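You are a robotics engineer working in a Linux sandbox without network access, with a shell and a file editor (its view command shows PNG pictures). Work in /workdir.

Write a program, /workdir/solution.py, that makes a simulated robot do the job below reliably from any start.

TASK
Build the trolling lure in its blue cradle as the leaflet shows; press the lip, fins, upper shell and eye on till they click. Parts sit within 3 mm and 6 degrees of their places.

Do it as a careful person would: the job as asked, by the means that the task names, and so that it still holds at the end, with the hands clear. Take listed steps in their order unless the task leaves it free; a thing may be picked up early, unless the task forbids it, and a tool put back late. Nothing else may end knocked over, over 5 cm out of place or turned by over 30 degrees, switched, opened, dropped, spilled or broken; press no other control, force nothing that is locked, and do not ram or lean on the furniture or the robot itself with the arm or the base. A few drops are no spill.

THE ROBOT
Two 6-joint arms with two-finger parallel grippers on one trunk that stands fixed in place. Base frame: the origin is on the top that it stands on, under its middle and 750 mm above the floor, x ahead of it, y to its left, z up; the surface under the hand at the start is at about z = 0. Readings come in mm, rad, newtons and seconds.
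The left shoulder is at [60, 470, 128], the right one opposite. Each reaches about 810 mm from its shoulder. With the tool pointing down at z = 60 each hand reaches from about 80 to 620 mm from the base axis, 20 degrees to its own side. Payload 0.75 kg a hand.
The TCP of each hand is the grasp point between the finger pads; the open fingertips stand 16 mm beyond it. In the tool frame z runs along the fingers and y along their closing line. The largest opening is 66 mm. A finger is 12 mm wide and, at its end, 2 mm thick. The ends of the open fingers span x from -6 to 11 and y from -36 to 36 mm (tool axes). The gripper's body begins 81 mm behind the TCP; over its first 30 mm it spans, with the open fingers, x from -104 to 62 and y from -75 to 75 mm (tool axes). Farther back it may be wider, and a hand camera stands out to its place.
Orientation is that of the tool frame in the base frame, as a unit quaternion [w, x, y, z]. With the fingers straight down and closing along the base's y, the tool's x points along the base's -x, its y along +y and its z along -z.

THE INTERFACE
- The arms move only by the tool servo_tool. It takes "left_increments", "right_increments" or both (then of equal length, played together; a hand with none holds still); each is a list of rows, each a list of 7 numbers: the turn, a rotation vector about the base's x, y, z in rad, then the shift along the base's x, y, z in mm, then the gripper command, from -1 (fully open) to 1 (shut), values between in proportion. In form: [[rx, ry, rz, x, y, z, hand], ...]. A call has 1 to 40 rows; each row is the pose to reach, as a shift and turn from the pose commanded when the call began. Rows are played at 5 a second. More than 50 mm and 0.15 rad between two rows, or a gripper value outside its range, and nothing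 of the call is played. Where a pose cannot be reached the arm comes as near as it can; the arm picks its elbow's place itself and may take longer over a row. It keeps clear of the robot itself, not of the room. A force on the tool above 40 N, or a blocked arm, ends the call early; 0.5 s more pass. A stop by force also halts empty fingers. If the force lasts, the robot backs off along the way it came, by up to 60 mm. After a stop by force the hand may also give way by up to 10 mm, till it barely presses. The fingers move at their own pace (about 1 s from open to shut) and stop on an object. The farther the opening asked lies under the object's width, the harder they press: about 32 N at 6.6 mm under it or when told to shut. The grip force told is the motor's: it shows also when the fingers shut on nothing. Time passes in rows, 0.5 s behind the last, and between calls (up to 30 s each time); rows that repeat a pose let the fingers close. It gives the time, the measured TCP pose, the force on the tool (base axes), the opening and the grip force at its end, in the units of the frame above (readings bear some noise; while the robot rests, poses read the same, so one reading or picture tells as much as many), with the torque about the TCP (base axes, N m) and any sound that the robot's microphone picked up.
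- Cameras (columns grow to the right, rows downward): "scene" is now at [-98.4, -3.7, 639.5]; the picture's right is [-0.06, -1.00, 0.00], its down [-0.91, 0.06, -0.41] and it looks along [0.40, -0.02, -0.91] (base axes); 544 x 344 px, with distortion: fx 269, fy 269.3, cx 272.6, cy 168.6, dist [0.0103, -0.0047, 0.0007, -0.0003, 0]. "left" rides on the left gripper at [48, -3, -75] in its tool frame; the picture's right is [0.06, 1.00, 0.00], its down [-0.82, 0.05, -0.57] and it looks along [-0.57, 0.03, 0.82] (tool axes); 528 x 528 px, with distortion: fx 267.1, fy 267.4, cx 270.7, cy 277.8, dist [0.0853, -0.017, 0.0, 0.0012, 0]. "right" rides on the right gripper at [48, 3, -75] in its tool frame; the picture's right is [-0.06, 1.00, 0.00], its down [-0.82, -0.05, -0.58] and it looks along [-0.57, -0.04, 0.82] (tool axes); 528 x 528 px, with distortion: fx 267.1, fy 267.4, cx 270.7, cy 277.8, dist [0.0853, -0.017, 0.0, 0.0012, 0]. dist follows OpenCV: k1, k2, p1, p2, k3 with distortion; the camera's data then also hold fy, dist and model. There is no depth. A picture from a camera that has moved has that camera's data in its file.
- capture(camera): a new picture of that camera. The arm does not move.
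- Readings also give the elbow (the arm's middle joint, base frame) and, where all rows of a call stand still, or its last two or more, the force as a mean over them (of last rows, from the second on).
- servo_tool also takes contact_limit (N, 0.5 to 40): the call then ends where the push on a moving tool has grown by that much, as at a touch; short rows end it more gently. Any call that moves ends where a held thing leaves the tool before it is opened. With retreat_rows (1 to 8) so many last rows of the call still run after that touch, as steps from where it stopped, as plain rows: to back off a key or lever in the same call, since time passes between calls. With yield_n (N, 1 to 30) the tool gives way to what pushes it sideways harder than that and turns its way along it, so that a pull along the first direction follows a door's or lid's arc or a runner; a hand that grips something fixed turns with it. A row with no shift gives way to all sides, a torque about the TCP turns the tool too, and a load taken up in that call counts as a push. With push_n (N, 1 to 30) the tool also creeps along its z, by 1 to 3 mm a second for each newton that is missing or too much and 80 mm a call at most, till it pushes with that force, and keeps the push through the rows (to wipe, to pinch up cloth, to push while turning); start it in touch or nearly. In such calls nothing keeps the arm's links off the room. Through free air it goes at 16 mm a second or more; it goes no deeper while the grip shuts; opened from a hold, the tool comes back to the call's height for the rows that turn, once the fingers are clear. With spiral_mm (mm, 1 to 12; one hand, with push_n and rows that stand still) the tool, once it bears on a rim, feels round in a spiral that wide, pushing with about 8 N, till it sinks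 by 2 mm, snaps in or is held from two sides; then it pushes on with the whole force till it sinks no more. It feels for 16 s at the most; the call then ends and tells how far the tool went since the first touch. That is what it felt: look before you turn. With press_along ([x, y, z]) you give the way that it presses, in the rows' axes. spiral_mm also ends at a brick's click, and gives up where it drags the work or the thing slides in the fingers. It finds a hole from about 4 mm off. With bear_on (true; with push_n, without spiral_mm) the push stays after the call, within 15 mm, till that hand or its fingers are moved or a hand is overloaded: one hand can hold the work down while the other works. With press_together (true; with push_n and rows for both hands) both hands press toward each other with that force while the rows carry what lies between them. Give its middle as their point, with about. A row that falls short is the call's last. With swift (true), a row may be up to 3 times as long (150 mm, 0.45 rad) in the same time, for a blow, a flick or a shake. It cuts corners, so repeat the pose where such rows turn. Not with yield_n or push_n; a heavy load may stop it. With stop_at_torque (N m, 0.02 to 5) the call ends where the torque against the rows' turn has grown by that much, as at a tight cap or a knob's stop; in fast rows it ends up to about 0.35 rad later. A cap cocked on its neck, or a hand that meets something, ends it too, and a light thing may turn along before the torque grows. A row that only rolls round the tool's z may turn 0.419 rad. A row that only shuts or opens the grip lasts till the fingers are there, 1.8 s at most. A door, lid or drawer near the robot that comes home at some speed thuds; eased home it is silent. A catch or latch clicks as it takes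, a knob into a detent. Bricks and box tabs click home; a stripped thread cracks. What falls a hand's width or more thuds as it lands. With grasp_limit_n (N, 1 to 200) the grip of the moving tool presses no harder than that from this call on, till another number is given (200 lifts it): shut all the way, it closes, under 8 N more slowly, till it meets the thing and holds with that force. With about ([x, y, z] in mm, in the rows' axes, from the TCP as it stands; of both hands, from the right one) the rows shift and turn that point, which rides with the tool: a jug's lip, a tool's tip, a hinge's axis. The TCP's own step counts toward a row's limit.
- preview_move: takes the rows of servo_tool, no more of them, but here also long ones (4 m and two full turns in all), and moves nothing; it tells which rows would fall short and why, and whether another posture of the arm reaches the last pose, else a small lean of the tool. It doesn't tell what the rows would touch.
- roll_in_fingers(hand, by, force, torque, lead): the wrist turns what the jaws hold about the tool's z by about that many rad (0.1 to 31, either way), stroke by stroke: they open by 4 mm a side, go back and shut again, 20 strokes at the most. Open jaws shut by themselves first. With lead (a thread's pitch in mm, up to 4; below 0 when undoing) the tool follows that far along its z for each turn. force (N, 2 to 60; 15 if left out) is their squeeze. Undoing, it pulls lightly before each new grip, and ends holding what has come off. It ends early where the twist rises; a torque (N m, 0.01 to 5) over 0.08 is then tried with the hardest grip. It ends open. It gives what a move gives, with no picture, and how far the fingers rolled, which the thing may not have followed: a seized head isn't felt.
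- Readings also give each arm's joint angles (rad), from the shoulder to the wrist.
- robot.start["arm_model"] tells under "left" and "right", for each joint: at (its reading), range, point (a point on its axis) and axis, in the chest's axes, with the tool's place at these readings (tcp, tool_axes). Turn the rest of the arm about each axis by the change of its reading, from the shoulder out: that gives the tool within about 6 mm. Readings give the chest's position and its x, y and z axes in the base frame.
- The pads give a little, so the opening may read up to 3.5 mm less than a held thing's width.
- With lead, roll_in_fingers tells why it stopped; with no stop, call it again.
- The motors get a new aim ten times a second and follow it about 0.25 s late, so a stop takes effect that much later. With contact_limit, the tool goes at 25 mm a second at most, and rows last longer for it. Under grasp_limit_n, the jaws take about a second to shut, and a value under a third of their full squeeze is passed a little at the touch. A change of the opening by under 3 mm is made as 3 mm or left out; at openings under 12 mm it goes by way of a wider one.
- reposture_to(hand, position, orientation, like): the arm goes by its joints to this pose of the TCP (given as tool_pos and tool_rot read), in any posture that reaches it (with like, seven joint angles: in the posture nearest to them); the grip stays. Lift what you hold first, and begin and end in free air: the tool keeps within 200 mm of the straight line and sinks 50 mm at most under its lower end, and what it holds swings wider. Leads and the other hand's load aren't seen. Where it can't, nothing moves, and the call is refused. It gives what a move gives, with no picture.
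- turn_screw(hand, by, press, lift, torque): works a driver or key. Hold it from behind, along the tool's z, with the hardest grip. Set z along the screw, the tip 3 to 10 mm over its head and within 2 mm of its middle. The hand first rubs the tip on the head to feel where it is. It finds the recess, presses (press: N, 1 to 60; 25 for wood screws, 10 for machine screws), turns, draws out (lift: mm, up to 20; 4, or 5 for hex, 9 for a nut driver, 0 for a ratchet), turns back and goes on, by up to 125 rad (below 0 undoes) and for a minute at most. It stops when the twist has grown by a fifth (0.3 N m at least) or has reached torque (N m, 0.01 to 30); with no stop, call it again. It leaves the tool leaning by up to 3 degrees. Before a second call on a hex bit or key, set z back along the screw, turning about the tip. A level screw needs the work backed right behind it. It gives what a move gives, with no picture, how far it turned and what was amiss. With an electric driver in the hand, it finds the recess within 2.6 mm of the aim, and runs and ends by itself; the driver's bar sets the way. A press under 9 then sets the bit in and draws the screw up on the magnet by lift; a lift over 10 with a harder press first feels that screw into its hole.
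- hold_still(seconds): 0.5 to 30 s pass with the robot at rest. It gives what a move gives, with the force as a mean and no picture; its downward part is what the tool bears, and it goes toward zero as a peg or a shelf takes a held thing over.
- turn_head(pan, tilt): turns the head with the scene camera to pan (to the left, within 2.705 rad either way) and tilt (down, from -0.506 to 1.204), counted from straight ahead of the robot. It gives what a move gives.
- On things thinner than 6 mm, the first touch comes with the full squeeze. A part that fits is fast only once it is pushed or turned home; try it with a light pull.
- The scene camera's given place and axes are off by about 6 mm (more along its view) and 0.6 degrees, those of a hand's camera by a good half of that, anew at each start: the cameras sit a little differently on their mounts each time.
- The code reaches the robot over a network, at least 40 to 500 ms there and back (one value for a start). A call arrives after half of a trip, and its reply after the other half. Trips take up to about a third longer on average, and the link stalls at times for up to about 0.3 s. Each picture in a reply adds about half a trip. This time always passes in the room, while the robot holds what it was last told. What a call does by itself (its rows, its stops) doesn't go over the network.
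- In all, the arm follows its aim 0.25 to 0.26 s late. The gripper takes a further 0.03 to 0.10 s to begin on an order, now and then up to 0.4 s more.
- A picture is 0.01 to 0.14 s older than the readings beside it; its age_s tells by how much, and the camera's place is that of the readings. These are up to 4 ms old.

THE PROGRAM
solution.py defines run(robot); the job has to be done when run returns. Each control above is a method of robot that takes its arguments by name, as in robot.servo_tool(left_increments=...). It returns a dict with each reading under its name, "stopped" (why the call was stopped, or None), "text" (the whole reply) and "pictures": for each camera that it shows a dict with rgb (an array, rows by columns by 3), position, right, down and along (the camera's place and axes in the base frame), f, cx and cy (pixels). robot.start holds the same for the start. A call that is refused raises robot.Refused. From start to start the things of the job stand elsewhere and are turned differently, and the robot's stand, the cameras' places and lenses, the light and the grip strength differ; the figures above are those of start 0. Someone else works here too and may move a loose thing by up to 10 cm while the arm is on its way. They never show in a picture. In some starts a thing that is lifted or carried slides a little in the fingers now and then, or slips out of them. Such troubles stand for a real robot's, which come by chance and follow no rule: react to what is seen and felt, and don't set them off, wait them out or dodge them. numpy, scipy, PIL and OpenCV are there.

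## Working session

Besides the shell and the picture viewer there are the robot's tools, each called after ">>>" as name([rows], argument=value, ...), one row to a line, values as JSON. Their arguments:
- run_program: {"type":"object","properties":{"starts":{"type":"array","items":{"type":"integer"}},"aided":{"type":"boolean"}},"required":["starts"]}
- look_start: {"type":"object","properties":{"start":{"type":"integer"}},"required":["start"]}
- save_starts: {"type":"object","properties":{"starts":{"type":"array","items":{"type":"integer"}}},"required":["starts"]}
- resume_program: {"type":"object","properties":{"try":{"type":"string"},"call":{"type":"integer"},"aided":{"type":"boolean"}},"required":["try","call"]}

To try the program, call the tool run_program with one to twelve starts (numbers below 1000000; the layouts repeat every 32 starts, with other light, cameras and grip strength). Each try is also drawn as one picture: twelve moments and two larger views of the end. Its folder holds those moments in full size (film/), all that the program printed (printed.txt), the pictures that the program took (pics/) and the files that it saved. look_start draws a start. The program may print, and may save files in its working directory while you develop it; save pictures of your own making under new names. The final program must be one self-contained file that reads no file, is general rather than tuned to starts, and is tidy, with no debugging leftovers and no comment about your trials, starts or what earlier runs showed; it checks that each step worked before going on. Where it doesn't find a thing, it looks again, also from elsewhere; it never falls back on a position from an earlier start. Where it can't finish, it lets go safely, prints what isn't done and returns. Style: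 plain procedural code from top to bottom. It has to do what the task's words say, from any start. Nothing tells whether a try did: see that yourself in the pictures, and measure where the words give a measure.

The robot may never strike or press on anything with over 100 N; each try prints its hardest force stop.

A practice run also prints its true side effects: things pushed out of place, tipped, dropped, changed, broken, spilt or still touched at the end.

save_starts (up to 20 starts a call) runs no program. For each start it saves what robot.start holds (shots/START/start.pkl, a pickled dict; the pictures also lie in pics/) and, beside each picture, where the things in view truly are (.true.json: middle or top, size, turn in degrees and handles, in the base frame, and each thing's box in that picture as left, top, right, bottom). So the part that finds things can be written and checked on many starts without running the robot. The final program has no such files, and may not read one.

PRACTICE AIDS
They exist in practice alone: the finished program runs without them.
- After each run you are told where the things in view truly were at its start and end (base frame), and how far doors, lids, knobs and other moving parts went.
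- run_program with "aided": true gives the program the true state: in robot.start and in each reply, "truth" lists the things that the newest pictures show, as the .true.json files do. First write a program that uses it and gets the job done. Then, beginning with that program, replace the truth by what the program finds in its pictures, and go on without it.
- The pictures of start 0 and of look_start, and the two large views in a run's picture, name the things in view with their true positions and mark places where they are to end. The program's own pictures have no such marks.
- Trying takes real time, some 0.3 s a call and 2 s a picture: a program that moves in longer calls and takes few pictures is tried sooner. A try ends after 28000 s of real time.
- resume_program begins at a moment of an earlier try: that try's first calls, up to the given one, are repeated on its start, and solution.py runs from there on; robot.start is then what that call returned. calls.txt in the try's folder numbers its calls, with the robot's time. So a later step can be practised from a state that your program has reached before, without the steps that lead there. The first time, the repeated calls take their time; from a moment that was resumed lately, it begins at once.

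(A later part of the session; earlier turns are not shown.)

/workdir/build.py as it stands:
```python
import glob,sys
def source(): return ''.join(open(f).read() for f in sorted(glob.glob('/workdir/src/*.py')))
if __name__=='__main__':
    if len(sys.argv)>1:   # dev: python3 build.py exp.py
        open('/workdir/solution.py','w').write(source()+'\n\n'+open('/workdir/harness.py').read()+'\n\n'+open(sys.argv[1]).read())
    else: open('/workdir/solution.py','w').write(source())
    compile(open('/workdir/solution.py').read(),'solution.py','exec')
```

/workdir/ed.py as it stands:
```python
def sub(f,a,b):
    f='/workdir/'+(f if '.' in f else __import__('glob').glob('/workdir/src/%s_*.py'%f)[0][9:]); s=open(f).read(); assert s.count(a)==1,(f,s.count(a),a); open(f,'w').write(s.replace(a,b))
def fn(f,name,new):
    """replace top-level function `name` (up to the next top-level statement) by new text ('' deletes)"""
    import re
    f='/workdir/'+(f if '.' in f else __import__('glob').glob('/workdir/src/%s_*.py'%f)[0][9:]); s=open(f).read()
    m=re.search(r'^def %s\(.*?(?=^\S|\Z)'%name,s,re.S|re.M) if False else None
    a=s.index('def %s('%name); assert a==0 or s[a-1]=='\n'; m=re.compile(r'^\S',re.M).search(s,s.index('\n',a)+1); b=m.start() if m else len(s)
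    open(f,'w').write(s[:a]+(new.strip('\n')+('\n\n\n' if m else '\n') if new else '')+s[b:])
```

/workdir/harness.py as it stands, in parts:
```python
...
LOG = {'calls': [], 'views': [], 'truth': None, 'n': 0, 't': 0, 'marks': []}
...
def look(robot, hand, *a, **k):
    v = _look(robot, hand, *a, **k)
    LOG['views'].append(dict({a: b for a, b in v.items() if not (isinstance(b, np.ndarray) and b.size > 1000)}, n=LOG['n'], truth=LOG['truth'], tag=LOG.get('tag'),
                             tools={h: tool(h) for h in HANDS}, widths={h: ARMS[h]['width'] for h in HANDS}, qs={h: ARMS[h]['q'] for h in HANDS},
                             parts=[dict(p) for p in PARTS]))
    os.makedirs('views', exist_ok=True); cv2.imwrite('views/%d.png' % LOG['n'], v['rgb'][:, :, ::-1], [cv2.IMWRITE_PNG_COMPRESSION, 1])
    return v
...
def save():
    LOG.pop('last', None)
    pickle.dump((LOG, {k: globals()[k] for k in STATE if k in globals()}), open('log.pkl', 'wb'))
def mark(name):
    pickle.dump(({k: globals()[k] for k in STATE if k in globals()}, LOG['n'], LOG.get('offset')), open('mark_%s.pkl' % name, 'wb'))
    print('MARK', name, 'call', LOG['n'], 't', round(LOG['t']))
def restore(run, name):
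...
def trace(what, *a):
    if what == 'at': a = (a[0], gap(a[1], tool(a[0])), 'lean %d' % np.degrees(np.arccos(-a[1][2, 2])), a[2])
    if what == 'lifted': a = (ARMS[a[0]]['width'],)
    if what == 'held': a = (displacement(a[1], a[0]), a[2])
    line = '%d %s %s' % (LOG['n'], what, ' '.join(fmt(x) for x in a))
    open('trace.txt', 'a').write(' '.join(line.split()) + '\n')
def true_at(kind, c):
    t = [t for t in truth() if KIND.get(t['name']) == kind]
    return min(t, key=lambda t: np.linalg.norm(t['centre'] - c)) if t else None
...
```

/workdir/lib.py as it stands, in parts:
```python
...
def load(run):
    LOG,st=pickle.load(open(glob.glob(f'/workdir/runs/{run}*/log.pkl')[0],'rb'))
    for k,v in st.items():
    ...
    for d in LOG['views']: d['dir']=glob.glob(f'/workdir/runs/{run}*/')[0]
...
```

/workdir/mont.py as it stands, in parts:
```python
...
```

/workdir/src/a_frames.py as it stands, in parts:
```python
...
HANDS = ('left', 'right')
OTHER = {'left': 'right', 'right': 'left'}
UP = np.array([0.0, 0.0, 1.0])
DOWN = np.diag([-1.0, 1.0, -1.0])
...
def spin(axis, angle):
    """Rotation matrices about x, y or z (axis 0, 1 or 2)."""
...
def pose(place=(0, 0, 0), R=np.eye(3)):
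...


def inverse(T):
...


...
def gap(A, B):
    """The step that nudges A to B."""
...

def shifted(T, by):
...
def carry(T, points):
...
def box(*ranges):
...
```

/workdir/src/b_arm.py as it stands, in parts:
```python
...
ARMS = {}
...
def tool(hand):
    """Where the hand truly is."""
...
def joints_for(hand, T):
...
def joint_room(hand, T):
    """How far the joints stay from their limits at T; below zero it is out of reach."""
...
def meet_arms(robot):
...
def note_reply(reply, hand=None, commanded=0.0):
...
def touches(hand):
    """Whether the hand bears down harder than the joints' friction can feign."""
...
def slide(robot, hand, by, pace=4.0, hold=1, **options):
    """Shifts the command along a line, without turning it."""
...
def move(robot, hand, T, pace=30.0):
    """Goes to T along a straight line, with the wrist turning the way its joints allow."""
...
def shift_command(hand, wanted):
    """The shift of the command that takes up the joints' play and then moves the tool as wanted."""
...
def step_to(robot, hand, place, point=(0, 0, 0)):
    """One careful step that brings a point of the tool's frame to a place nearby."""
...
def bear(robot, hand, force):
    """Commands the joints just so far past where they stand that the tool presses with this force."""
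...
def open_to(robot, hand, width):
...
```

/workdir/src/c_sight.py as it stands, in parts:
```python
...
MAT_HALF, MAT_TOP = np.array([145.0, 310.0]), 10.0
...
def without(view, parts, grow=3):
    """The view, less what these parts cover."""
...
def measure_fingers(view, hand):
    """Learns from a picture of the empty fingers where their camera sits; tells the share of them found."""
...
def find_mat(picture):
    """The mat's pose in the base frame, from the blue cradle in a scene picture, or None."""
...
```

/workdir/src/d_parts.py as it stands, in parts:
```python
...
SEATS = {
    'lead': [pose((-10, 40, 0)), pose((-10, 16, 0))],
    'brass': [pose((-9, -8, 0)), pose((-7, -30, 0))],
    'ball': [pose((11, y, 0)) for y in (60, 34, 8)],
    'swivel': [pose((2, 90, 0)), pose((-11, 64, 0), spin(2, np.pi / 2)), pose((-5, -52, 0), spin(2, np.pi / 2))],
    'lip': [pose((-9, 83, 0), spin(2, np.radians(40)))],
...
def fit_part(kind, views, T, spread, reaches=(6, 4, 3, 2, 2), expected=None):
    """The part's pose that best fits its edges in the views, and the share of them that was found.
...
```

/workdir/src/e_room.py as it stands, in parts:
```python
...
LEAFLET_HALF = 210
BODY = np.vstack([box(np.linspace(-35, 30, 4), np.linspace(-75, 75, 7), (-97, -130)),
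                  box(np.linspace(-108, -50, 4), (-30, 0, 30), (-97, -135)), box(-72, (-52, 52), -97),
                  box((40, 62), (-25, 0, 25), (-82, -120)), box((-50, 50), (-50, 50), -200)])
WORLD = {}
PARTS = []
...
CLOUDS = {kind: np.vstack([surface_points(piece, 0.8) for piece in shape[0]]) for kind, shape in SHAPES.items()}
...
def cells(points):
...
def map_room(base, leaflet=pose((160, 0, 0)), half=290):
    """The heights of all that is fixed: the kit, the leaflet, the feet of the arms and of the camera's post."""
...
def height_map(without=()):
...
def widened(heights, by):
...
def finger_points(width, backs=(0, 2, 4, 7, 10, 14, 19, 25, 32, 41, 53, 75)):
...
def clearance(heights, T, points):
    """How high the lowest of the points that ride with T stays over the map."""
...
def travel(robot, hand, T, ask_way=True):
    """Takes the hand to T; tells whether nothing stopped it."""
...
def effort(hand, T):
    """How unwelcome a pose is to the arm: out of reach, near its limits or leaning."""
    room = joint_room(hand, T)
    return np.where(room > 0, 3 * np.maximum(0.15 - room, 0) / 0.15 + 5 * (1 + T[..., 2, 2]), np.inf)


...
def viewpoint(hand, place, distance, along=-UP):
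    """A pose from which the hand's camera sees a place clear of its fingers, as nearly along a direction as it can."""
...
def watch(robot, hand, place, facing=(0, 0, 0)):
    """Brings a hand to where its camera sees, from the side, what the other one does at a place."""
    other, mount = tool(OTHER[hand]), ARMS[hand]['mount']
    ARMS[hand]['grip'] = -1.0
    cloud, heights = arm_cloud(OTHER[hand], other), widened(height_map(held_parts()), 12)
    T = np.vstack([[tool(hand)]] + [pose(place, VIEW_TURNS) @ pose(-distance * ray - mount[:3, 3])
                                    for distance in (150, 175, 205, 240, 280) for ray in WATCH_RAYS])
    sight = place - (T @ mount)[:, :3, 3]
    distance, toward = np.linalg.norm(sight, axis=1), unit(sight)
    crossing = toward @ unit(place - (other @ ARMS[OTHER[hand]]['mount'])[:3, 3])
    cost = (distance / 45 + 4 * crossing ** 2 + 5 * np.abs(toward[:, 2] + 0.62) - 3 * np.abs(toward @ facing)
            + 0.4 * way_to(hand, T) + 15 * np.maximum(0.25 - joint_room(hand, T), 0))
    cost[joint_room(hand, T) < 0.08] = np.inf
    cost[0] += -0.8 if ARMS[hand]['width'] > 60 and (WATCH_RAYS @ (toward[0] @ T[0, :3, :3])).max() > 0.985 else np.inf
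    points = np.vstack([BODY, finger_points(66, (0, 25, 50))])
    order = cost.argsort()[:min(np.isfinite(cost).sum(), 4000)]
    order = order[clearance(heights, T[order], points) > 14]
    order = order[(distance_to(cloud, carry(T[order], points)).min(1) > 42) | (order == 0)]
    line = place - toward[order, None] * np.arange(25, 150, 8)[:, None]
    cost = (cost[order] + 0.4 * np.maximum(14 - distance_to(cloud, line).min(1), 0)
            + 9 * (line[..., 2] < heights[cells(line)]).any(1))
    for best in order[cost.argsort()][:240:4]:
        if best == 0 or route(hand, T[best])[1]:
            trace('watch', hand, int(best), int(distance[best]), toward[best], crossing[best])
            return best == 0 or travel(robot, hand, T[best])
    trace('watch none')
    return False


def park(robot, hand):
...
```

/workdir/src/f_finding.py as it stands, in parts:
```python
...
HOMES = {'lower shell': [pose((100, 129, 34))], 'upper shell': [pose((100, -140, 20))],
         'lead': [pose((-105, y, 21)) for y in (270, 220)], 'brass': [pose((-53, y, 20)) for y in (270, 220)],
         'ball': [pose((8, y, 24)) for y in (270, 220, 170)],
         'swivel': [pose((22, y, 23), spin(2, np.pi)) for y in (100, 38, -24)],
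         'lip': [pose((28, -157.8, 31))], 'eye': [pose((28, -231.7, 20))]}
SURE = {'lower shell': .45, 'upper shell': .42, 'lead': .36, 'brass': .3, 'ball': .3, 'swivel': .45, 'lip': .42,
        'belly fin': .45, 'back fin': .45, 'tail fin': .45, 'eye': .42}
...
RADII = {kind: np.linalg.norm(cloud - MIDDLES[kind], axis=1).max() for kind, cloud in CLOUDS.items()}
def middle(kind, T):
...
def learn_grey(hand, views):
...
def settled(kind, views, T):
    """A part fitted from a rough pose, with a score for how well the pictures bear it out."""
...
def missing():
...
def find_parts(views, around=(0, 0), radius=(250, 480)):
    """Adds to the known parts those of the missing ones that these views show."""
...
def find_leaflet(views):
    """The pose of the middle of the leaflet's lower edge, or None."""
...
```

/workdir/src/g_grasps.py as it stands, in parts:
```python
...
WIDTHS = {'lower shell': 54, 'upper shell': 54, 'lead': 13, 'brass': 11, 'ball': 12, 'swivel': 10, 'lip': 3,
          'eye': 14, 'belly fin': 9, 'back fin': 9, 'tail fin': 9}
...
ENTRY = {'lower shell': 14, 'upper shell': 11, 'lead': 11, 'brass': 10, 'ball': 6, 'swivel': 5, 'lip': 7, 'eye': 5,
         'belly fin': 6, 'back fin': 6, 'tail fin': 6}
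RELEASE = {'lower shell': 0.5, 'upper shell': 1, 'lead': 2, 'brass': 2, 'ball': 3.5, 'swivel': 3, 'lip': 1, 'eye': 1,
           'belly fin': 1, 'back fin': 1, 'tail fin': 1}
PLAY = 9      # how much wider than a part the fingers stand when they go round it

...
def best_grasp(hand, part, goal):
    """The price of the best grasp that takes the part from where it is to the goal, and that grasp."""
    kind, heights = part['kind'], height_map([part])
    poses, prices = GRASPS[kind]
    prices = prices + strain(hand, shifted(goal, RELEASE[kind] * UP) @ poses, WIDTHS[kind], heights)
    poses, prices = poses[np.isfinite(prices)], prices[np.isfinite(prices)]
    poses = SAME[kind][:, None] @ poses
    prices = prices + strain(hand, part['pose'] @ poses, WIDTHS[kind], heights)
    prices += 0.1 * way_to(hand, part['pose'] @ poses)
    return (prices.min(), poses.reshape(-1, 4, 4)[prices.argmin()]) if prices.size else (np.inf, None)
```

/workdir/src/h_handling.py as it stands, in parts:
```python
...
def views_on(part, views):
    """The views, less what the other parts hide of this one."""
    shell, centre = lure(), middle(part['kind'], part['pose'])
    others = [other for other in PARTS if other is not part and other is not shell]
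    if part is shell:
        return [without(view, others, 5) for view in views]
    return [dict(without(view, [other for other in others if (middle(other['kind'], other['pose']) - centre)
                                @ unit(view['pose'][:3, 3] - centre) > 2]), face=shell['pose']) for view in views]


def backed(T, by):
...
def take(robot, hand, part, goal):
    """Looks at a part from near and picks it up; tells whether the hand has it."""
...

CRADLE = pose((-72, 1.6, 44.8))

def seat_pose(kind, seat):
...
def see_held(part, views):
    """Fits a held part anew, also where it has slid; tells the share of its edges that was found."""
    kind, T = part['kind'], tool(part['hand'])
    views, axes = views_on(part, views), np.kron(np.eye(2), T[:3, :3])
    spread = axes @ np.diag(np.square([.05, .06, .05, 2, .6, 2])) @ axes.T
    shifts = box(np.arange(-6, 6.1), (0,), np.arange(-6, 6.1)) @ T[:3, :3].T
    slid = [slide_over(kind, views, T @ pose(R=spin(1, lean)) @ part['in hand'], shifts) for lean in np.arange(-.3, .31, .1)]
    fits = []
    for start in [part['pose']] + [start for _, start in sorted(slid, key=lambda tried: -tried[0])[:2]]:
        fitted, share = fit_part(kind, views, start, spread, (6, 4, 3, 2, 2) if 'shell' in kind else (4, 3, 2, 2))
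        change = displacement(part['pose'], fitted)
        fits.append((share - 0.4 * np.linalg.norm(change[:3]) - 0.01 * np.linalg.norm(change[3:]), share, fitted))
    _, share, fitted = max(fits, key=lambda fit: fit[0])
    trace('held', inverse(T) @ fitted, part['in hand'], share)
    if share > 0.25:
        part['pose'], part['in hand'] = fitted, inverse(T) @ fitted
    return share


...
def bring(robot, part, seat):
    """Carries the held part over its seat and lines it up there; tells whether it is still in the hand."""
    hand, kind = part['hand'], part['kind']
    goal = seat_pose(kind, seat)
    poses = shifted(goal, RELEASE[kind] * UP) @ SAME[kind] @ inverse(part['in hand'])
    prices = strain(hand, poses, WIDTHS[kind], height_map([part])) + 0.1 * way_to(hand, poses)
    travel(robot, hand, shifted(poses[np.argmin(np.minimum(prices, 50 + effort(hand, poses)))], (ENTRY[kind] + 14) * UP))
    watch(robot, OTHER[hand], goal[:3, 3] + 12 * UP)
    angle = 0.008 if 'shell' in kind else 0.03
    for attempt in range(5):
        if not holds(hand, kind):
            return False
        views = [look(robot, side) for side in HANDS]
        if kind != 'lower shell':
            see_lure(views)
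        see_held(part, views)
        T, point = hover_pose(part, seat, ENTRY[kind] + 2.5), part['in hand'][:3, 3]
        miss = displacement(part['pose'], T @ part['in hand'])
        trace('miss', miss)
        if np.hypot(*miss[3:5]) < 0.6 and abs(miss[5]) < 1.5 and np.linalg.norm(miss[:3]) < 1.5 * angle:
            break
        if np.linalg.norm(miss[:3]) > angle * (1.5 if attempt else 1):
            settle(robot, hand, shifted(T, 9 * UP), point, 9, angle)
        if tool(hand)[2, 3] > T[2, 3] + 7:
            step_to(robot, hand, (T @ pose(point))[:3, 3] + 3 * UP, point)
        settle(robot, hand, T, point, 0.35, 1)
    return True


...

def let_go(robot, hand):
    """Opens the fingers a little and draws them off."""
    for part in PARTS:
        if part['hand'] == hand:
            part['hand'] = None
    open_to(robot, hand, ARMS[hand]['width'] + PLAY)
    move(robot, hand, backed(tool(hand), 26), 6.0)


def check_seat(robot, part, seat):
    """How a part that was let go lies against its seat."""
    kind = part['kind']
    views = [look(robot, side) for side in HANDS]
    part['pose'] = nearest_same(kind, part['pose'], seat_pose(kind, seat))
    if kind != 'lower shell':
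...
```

```bash
cd /workdir; cat > e2.py <<'E'
from ed import *
sub('e',"return best == 0 or travel(robot, hand, T[best])","return best == 0 or travel(robot, hand, T[best], False)")
# grasps: play differs for taking and letting go
sub('g',"PLAY = 9      # how much wider than a part the fingers stand when they go round it","# How much wider than a part the fingers stand when they go round it, and when they leave it.\nPLAY, LEAVE = 9, 5")
fn('g','strain','''
def strain(hand, T, width, play, heights):
    """How unwelcome poses are to the arm, and for what stands near the fingers."""
    cost = np.maximum(effort(hand, T), effort(hand, shifted(T, 25 * UP)))
    usable = np.isfinite(cost) & (T[..., 2, 2] < -0.55)
    fingers = np.vstack([finger_points(width - 2), finger_points(width + play)])
    prices = np.where(clearance(widened(heights, 10), T[usable], BODY) > 6, 0, np.inf)
    for by, price in ((0, np.inf), (1, 4), (3, 2), (6, 0.7)):
        prices += np.where(clearance(widened(heights, by), T[usable], fingers) > 0.3, 0, price)
    cost[usable] += prices
    return np.where(usable, cost, np.inf)
''')
sub('g',"@ poses, WIDTHS[kind], heights)\n    poses, prices =","@ poses, WIDTHS[kind], LEAVE, heights)\n    poses, prices =")
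sub('g',"part['pose'] @ poses, WIDTHS[kind], heights)","part['pose'] @ poses, WIDTHS[kind], PLAY, heights)")
sub('e',"""    room = joint_room(hand, T)
    return np.where(room > 0, 3 * np.maximum(0.15 - room, 0) / 0.15 + 5 * (1 + T[..., 2, 2]), np.inf)""",
"""    room, stretch = joint_room(hand, T), np.maximum(1.1 - joints_for(hand, T)[..., 2], 0)
    return np.where(room > 0, 3 * np.maximum(0.15 - room, 0) / 0.15 + 2 * stretch + 5 * (1 + T[..., 2, 2]), np.inf)""")
sub('h',"strain(hand, poses, WIDTHS[kind], height_map([part]))","strain(hand, poses, WIDTHS[kind], LEAVE, height_map([part]))")
sub('h',"CRADLE = pose((-72, 1.6, 44.8))","CRADLE = pose((-72, 1.9, 44.2))")
sub('h',"watch(robot, OTHER[hand], goal[:3, 3] + 12 * UP)","watch(robot, OTHER[hand], middle(kind, goal) + 10 * UP, goal[:3, 0] * (kind == 'lip'))")
sub('h',"fits.append((share - 0.4 * np.linalg.norm(change[:3])","fits.append((share - 0.08 * bool(fits) - 0.4 * np.linalg.norm(change[:3])")
fn('h','confirm','''
def rested(kind, views, T):
    """A fitted pose, bettered by the knowledge that the part lies on something."""
    points = carry(T, CLOUDS[kind])
    drop = next((home[2, 3] - T[2, 3] for home in HOMES.get(kind, []) if np.linalg.norm(home[:3, 3] - T[:3, 3]) < 4),
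                (WORLD['ground'][cells(points)] - points[:, 2]).max())
    if abs(drop) > 3.5 or RADII[kind] > 15:
        return T
    return fit_part(kind, views, shifted(T, drop * UP), [.03, .03, .1, 3, 3, .25], (3, 2, 2))[0]


def confirm(part, views):
    """Fits a lying part anew; tells whether it is still there."""
    kind, views = part['kind'], views_on(part, views)
    found = settled(kind, views, part['pose'])
    trace('confirm', part, found, rested(kind, views, found['pose']))
    if found['score'] > 0.7 * SURE[kind]:
        part['pose'] = rested(kind, views, found['pose'])
    return found['score'] > 0.7 * SURE[kind]
''')
fn('h','lower','''
def height_over(part, seat):
    return gap(seat_pose(part['kind'], seat), part['pose'])[5]


def lower(robot, part, seat):
    """Lowers the held part toward its seat, till it bears on something; tells whether it went in."""
    hand, kind = part['hand'], part['kind']
    goal, point = seat_pose(kind, seat), part['in hand'][:3, 3]
    for height in (ENTRY[kind] + 0.3, ENTRY[kind] - 2):
        step_to(robot, hand, goal[:3, 3] + height * goal[:3, 2], point)
        trace('low', gap(goal, part['pose'])[3:], ARMS[hand]['load'])
    for _ in range(6):
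        height = height_over(part, seat)
        if height < RELEASE[kind] + 0.7 or touches(hand):
            break
        step = min(height - RELEASE[kind], max(ENTRY[kind] - height, 2.5), 5)
        slide(robot, hand, shift_command(hand, -step * goal[:3, 2]), hold=2)
        trace('low', gap(goal, part['pose'])[3:], ARMS[hand]['load'])
    return height_over(part, seat) < max(ENTRY[kind] - 2.6, RELEASE[kind] + 0.8)


def press(robot, hand, forces):
    """Presses down harder and harder; tells whether something clicked."""
    for force in forces:
        reply = bear(robot, hand, -force * UP)
        trace('press', force, tool(hand)[:3, 3], np.round(reply[hand + '_ft_force']))
        if 'click' in reply['text'] or reply['stopped']:
            break
    bear(robot, hand, 0 * UP)
    return 'click' in reply['text']
''')
fn('h','let_go','''
def let_go(robot, hand):
    """Opens the fingers a little and draws them off."""
    width = ARMS[hand]['width'] + 1.5
    for part in PARTS:
        if part['hand'] == hand:
            part['hand'], width = None, WIDTHS[part['kind']]
    if touches(hand):
        bear(robot, hand, 0 * UP)
    open_to(robot, hand, width + LEAVE)
    T = tool(hand)
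    step_to(robot, hand, backed(T, 7)[:3, 3])
    move(robot, hand, backed(T, 26), 6.0)
''')
open('src/i_job.py','w').write('''

# ---------------------------------------------------------------- looking round

# Where the left hand takes its first pictures: place, turn about z and lean. The right one mirrors them.
FIRST_LOOKS = [(-10, 200, 135, 0, 0), (-30, 140, 115, -70, 0), (-40, 230, 95, 60, 0), (40, 160, 85, -130, 0),
               (-60, 210, 80, 0, 20)]
SURVEY = [(-100, 30), (70, 30), (70, 130), (-100, 130), (-100, 230), (70, 230), (70, 330), (-100, 330)]


def look_at(robot, hand, place, distance, along=-UP):
    """A list with a view of a place, or an empty one if the hand cannot see it."""
    T = viewpoint(hand, place, distance, along)
    return [look(robot, hand)] if T is not None and travel(robot, hand, T) else []


def survey(robot):
    """Finds the kit, calibrates the arms on it and finds the parts; tells whether there is a kit."""
    meet_arms(robot)
    mat = find_mat(robot.start['pictures']['scene'])
    for pan in (0.0, 0.2, -0.2):
        if mat is None:
            note_reply(robot.turn_head(pan=pan, tilt=1.15))
            mat = find_mat(robot.capture(camera='scene')['pictures']['scene'])
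    if mat is None:
        return False
    for hand in HANDS:
        ARMS[hand]['base'] = inverse(mat)
    map_room(inverse(mat))
    for hand in HANDS:
        park(robot, hand)
    views = []
    for hand, side in zip(HANDS, (1, -1)):
        own = []
        for x, y, z, yaw, lean in FIRST_LOOKS:
            T = pose((x, side * y, z), spin(2, np.radians(side * yaw)) @ spin(1, np.radians(lean)) @ DOWN)
            if joint_room(hand, T) > 0 and travel(robot, hand, T):
                own.append(look(robot, hand))
        for x, y in SURVEY:
            own += look_at(robot, hand, (x, side * y, MAT_TOP), 200)
        park(robot, hand)
        for width in (66, 20):
            open_to(robot, hand, width)
            slide(robot, hand, (0, 0, 0), hold=2)
            measure_fingers(look(robot, hand), hand)
        ARMS[hand]['grip'] = -1.0
        learn_grey(hand, own)
        views += own
    leaflet = find_leaflet(views)
    if leaflet is not None:
        map_room(inverse(mat), leaflet @ pose((-4, 0, 0)), LEAFLET_HALF + 15)
    find_parts(views)
    return True


def hands_by_distance(place):
    return sorted(HANDS, key=lambda hand: np.linalg.norm(carry(ARMS[hand]['base'], ARMS[hand]['shoulder'][None]) - place))


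def search(robot, kind, around):
    """Looks for a missing part: near a place first, then all over the table."""
    rings = [] if around is None else [[around[:2]], around[:2] + box((-60, 60), (-60, 60), 0)[:, :2]]
    rings += [box(np.arange(-150, 130, 90), np.arange(0, 400, 95) * side, 0)[:, :2] for side in (1, -1)]
    before = missing()[kind]
    for ring in rings:
        views = []
        for x, y in ring:
            hand = hands_by_distance((x, y, 0))[0]
            for dy in (-0.3, 0.3) if len(ring) == 1 else (0,):
                views += look_at(robot, hand, (x, y, MAT_TOP), 160, (0, dy, -1))
        find_parts(views, np.mean(ring, axis=0), np.ptp(ring, axis=0) / 2 + 90)
        trace('search', kind, len(views), missing())
        if missing().get(kind, 0) < before:
            return True
    return False


# ---------------------------------------------------------------- the job

ORDER = ('lower shell', 'lead', 'brass', 'ball', 'swivel', 'lip', 'belly fin', 'back fin', 'tail fin', 'upper shell', 'eye')
CLICKING = ORDER[5:]


def forget(part):
    PARTS[:] = [other for other in PARTS if other is not part]
    return middle(part['kind'], part['pose'])


def put_in(robot, part, seat):
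    """Puts the held part into its seat and lets go; tells whether the hand kept it that far."""
    hand, kind = part['hand'], part['kind']
    for attempt in range(4):
        if not bring(robot, part, seat):
            return False
        if lower(robot, part, seat):
            break
        bear(robot, hand, 0 * UP)
        move(robot, hand, shifted(tool(hand), 10 * UP), 5.0)
    part['clicked'] = kind in CLICKING and press(robot, hand, (8, 14, 19, 24, 29))
    let_go(robot, hand)
    return True


def assemble(robot, kind, seat):
    """One step of the leaflet; tells whether it worked."""
    last = None
    for attempt in range(4):
        loose = [part for part in PARTS if part['kind'] == kind and part['seat'] is None]
        if not loose:
            if not search(robot, kind, last):
                return False
            continue
        goal = seat_pose(kind, seat)
        price, hand, part = min(((best_grasp(hand, part, goal)[0], hand, part) for part in loose for hand in HANDS),
                                key=lambda plan: plan[0])
        trace('plan', hand, part, price)
        if not np.isfinite(price):
            return False
        if take(robot, hand, part, goal) and put_in(robot, part, seat):
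            check_seat(robot, part, seat)
            return True
        last = forget(part)
    return False
''')
E
python3 e2.py; cat > exp.py <<'E'
def hint(kind):
    """dev: use the truth to start a fit for a missing part"""
def report(kind, seat):
    part = [p for p in PARTS if p['kind'] == kind and p['seat'] == seat]
    if not part: return
    t, s = true_at(kind, middle(kind, part[0]['pose'])), true_at('lower shell', np.zeros(3))
    trace('TRUE', t and (t['centre'].round(1), t['yaw'], t['tilt']), s and (s['centre'].round(1), s['yaw'], s['tilt']))
def experiment(robot):
    LOG['tag'] = 'survey'
    survey(robot); mark('cal'); print('missing', missing())
    for kind in ('lower shell', 'lip', 'belly fin', 'back fin', 'tail fin', 'upper shell', 'eye'):
        for seat in range(len(SEATS.get(kind, [0]))):
            LOG['tag'] = (kind, seat); trace('=====', kind, seat)
            ok = assemble(robot, kind, seat); report(kind, seat)
            print(kind, ok, [p.get('clicked') for p in PARTS if p['kind'] == kind], end='; ')
            save()
    for h in HANDS: park(robot, h)
E
python3 - <<'E'
from ed import *
sub('harness.py',"    print('MARK', name, 'call', LOG['n'], 't', round(LOG['t']))","    trace('MARK', name, round(LOG['t']))")
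E
python3 build.py exp.py; python3 -c "
exec(open('lib.py').read())
L=load('019'); print([ (n,r['text'][-300:]) for n,_,k,r in L['calls'] if n==505])"
```

```text
[(505, "_joint angles: [1.307, 0.283, 0.0, 1.752, 0.15, 1.133, -1.859]\nright_elbow: [97.1, -334.0, 400.3]\nright joints allow a turn about the tool's z of: [4.887, -1.047]\nchest position: [-0.1, 0.0, 128.1]\nchest axes: [[1.0, 0.0, 0.0001], [0.0, 1.0, 0.0], [-0.0001, 0.0, 1.0]]\nhead pan, tilt: [-0.236, 1.009]")]
```

```bash
cd /workdir; python3 - <<'E'
from ed import *
sub('h',"others = [other for other in PARTS if other is not part and other is not shell]","others = [other for other in PARTS if other is not part and not ('shell' in other['kind'] and other['seat'] == 0)]")
sub('h',"""    if part is shell:
        return [without(view, others, 5) for view in views]""","""    if part is shell:
        return [without(view, [other for other in PARTS if other is not shell], 5) for view in views]""")
E
python3 build.py exp.py
```

```text
(no output)
```

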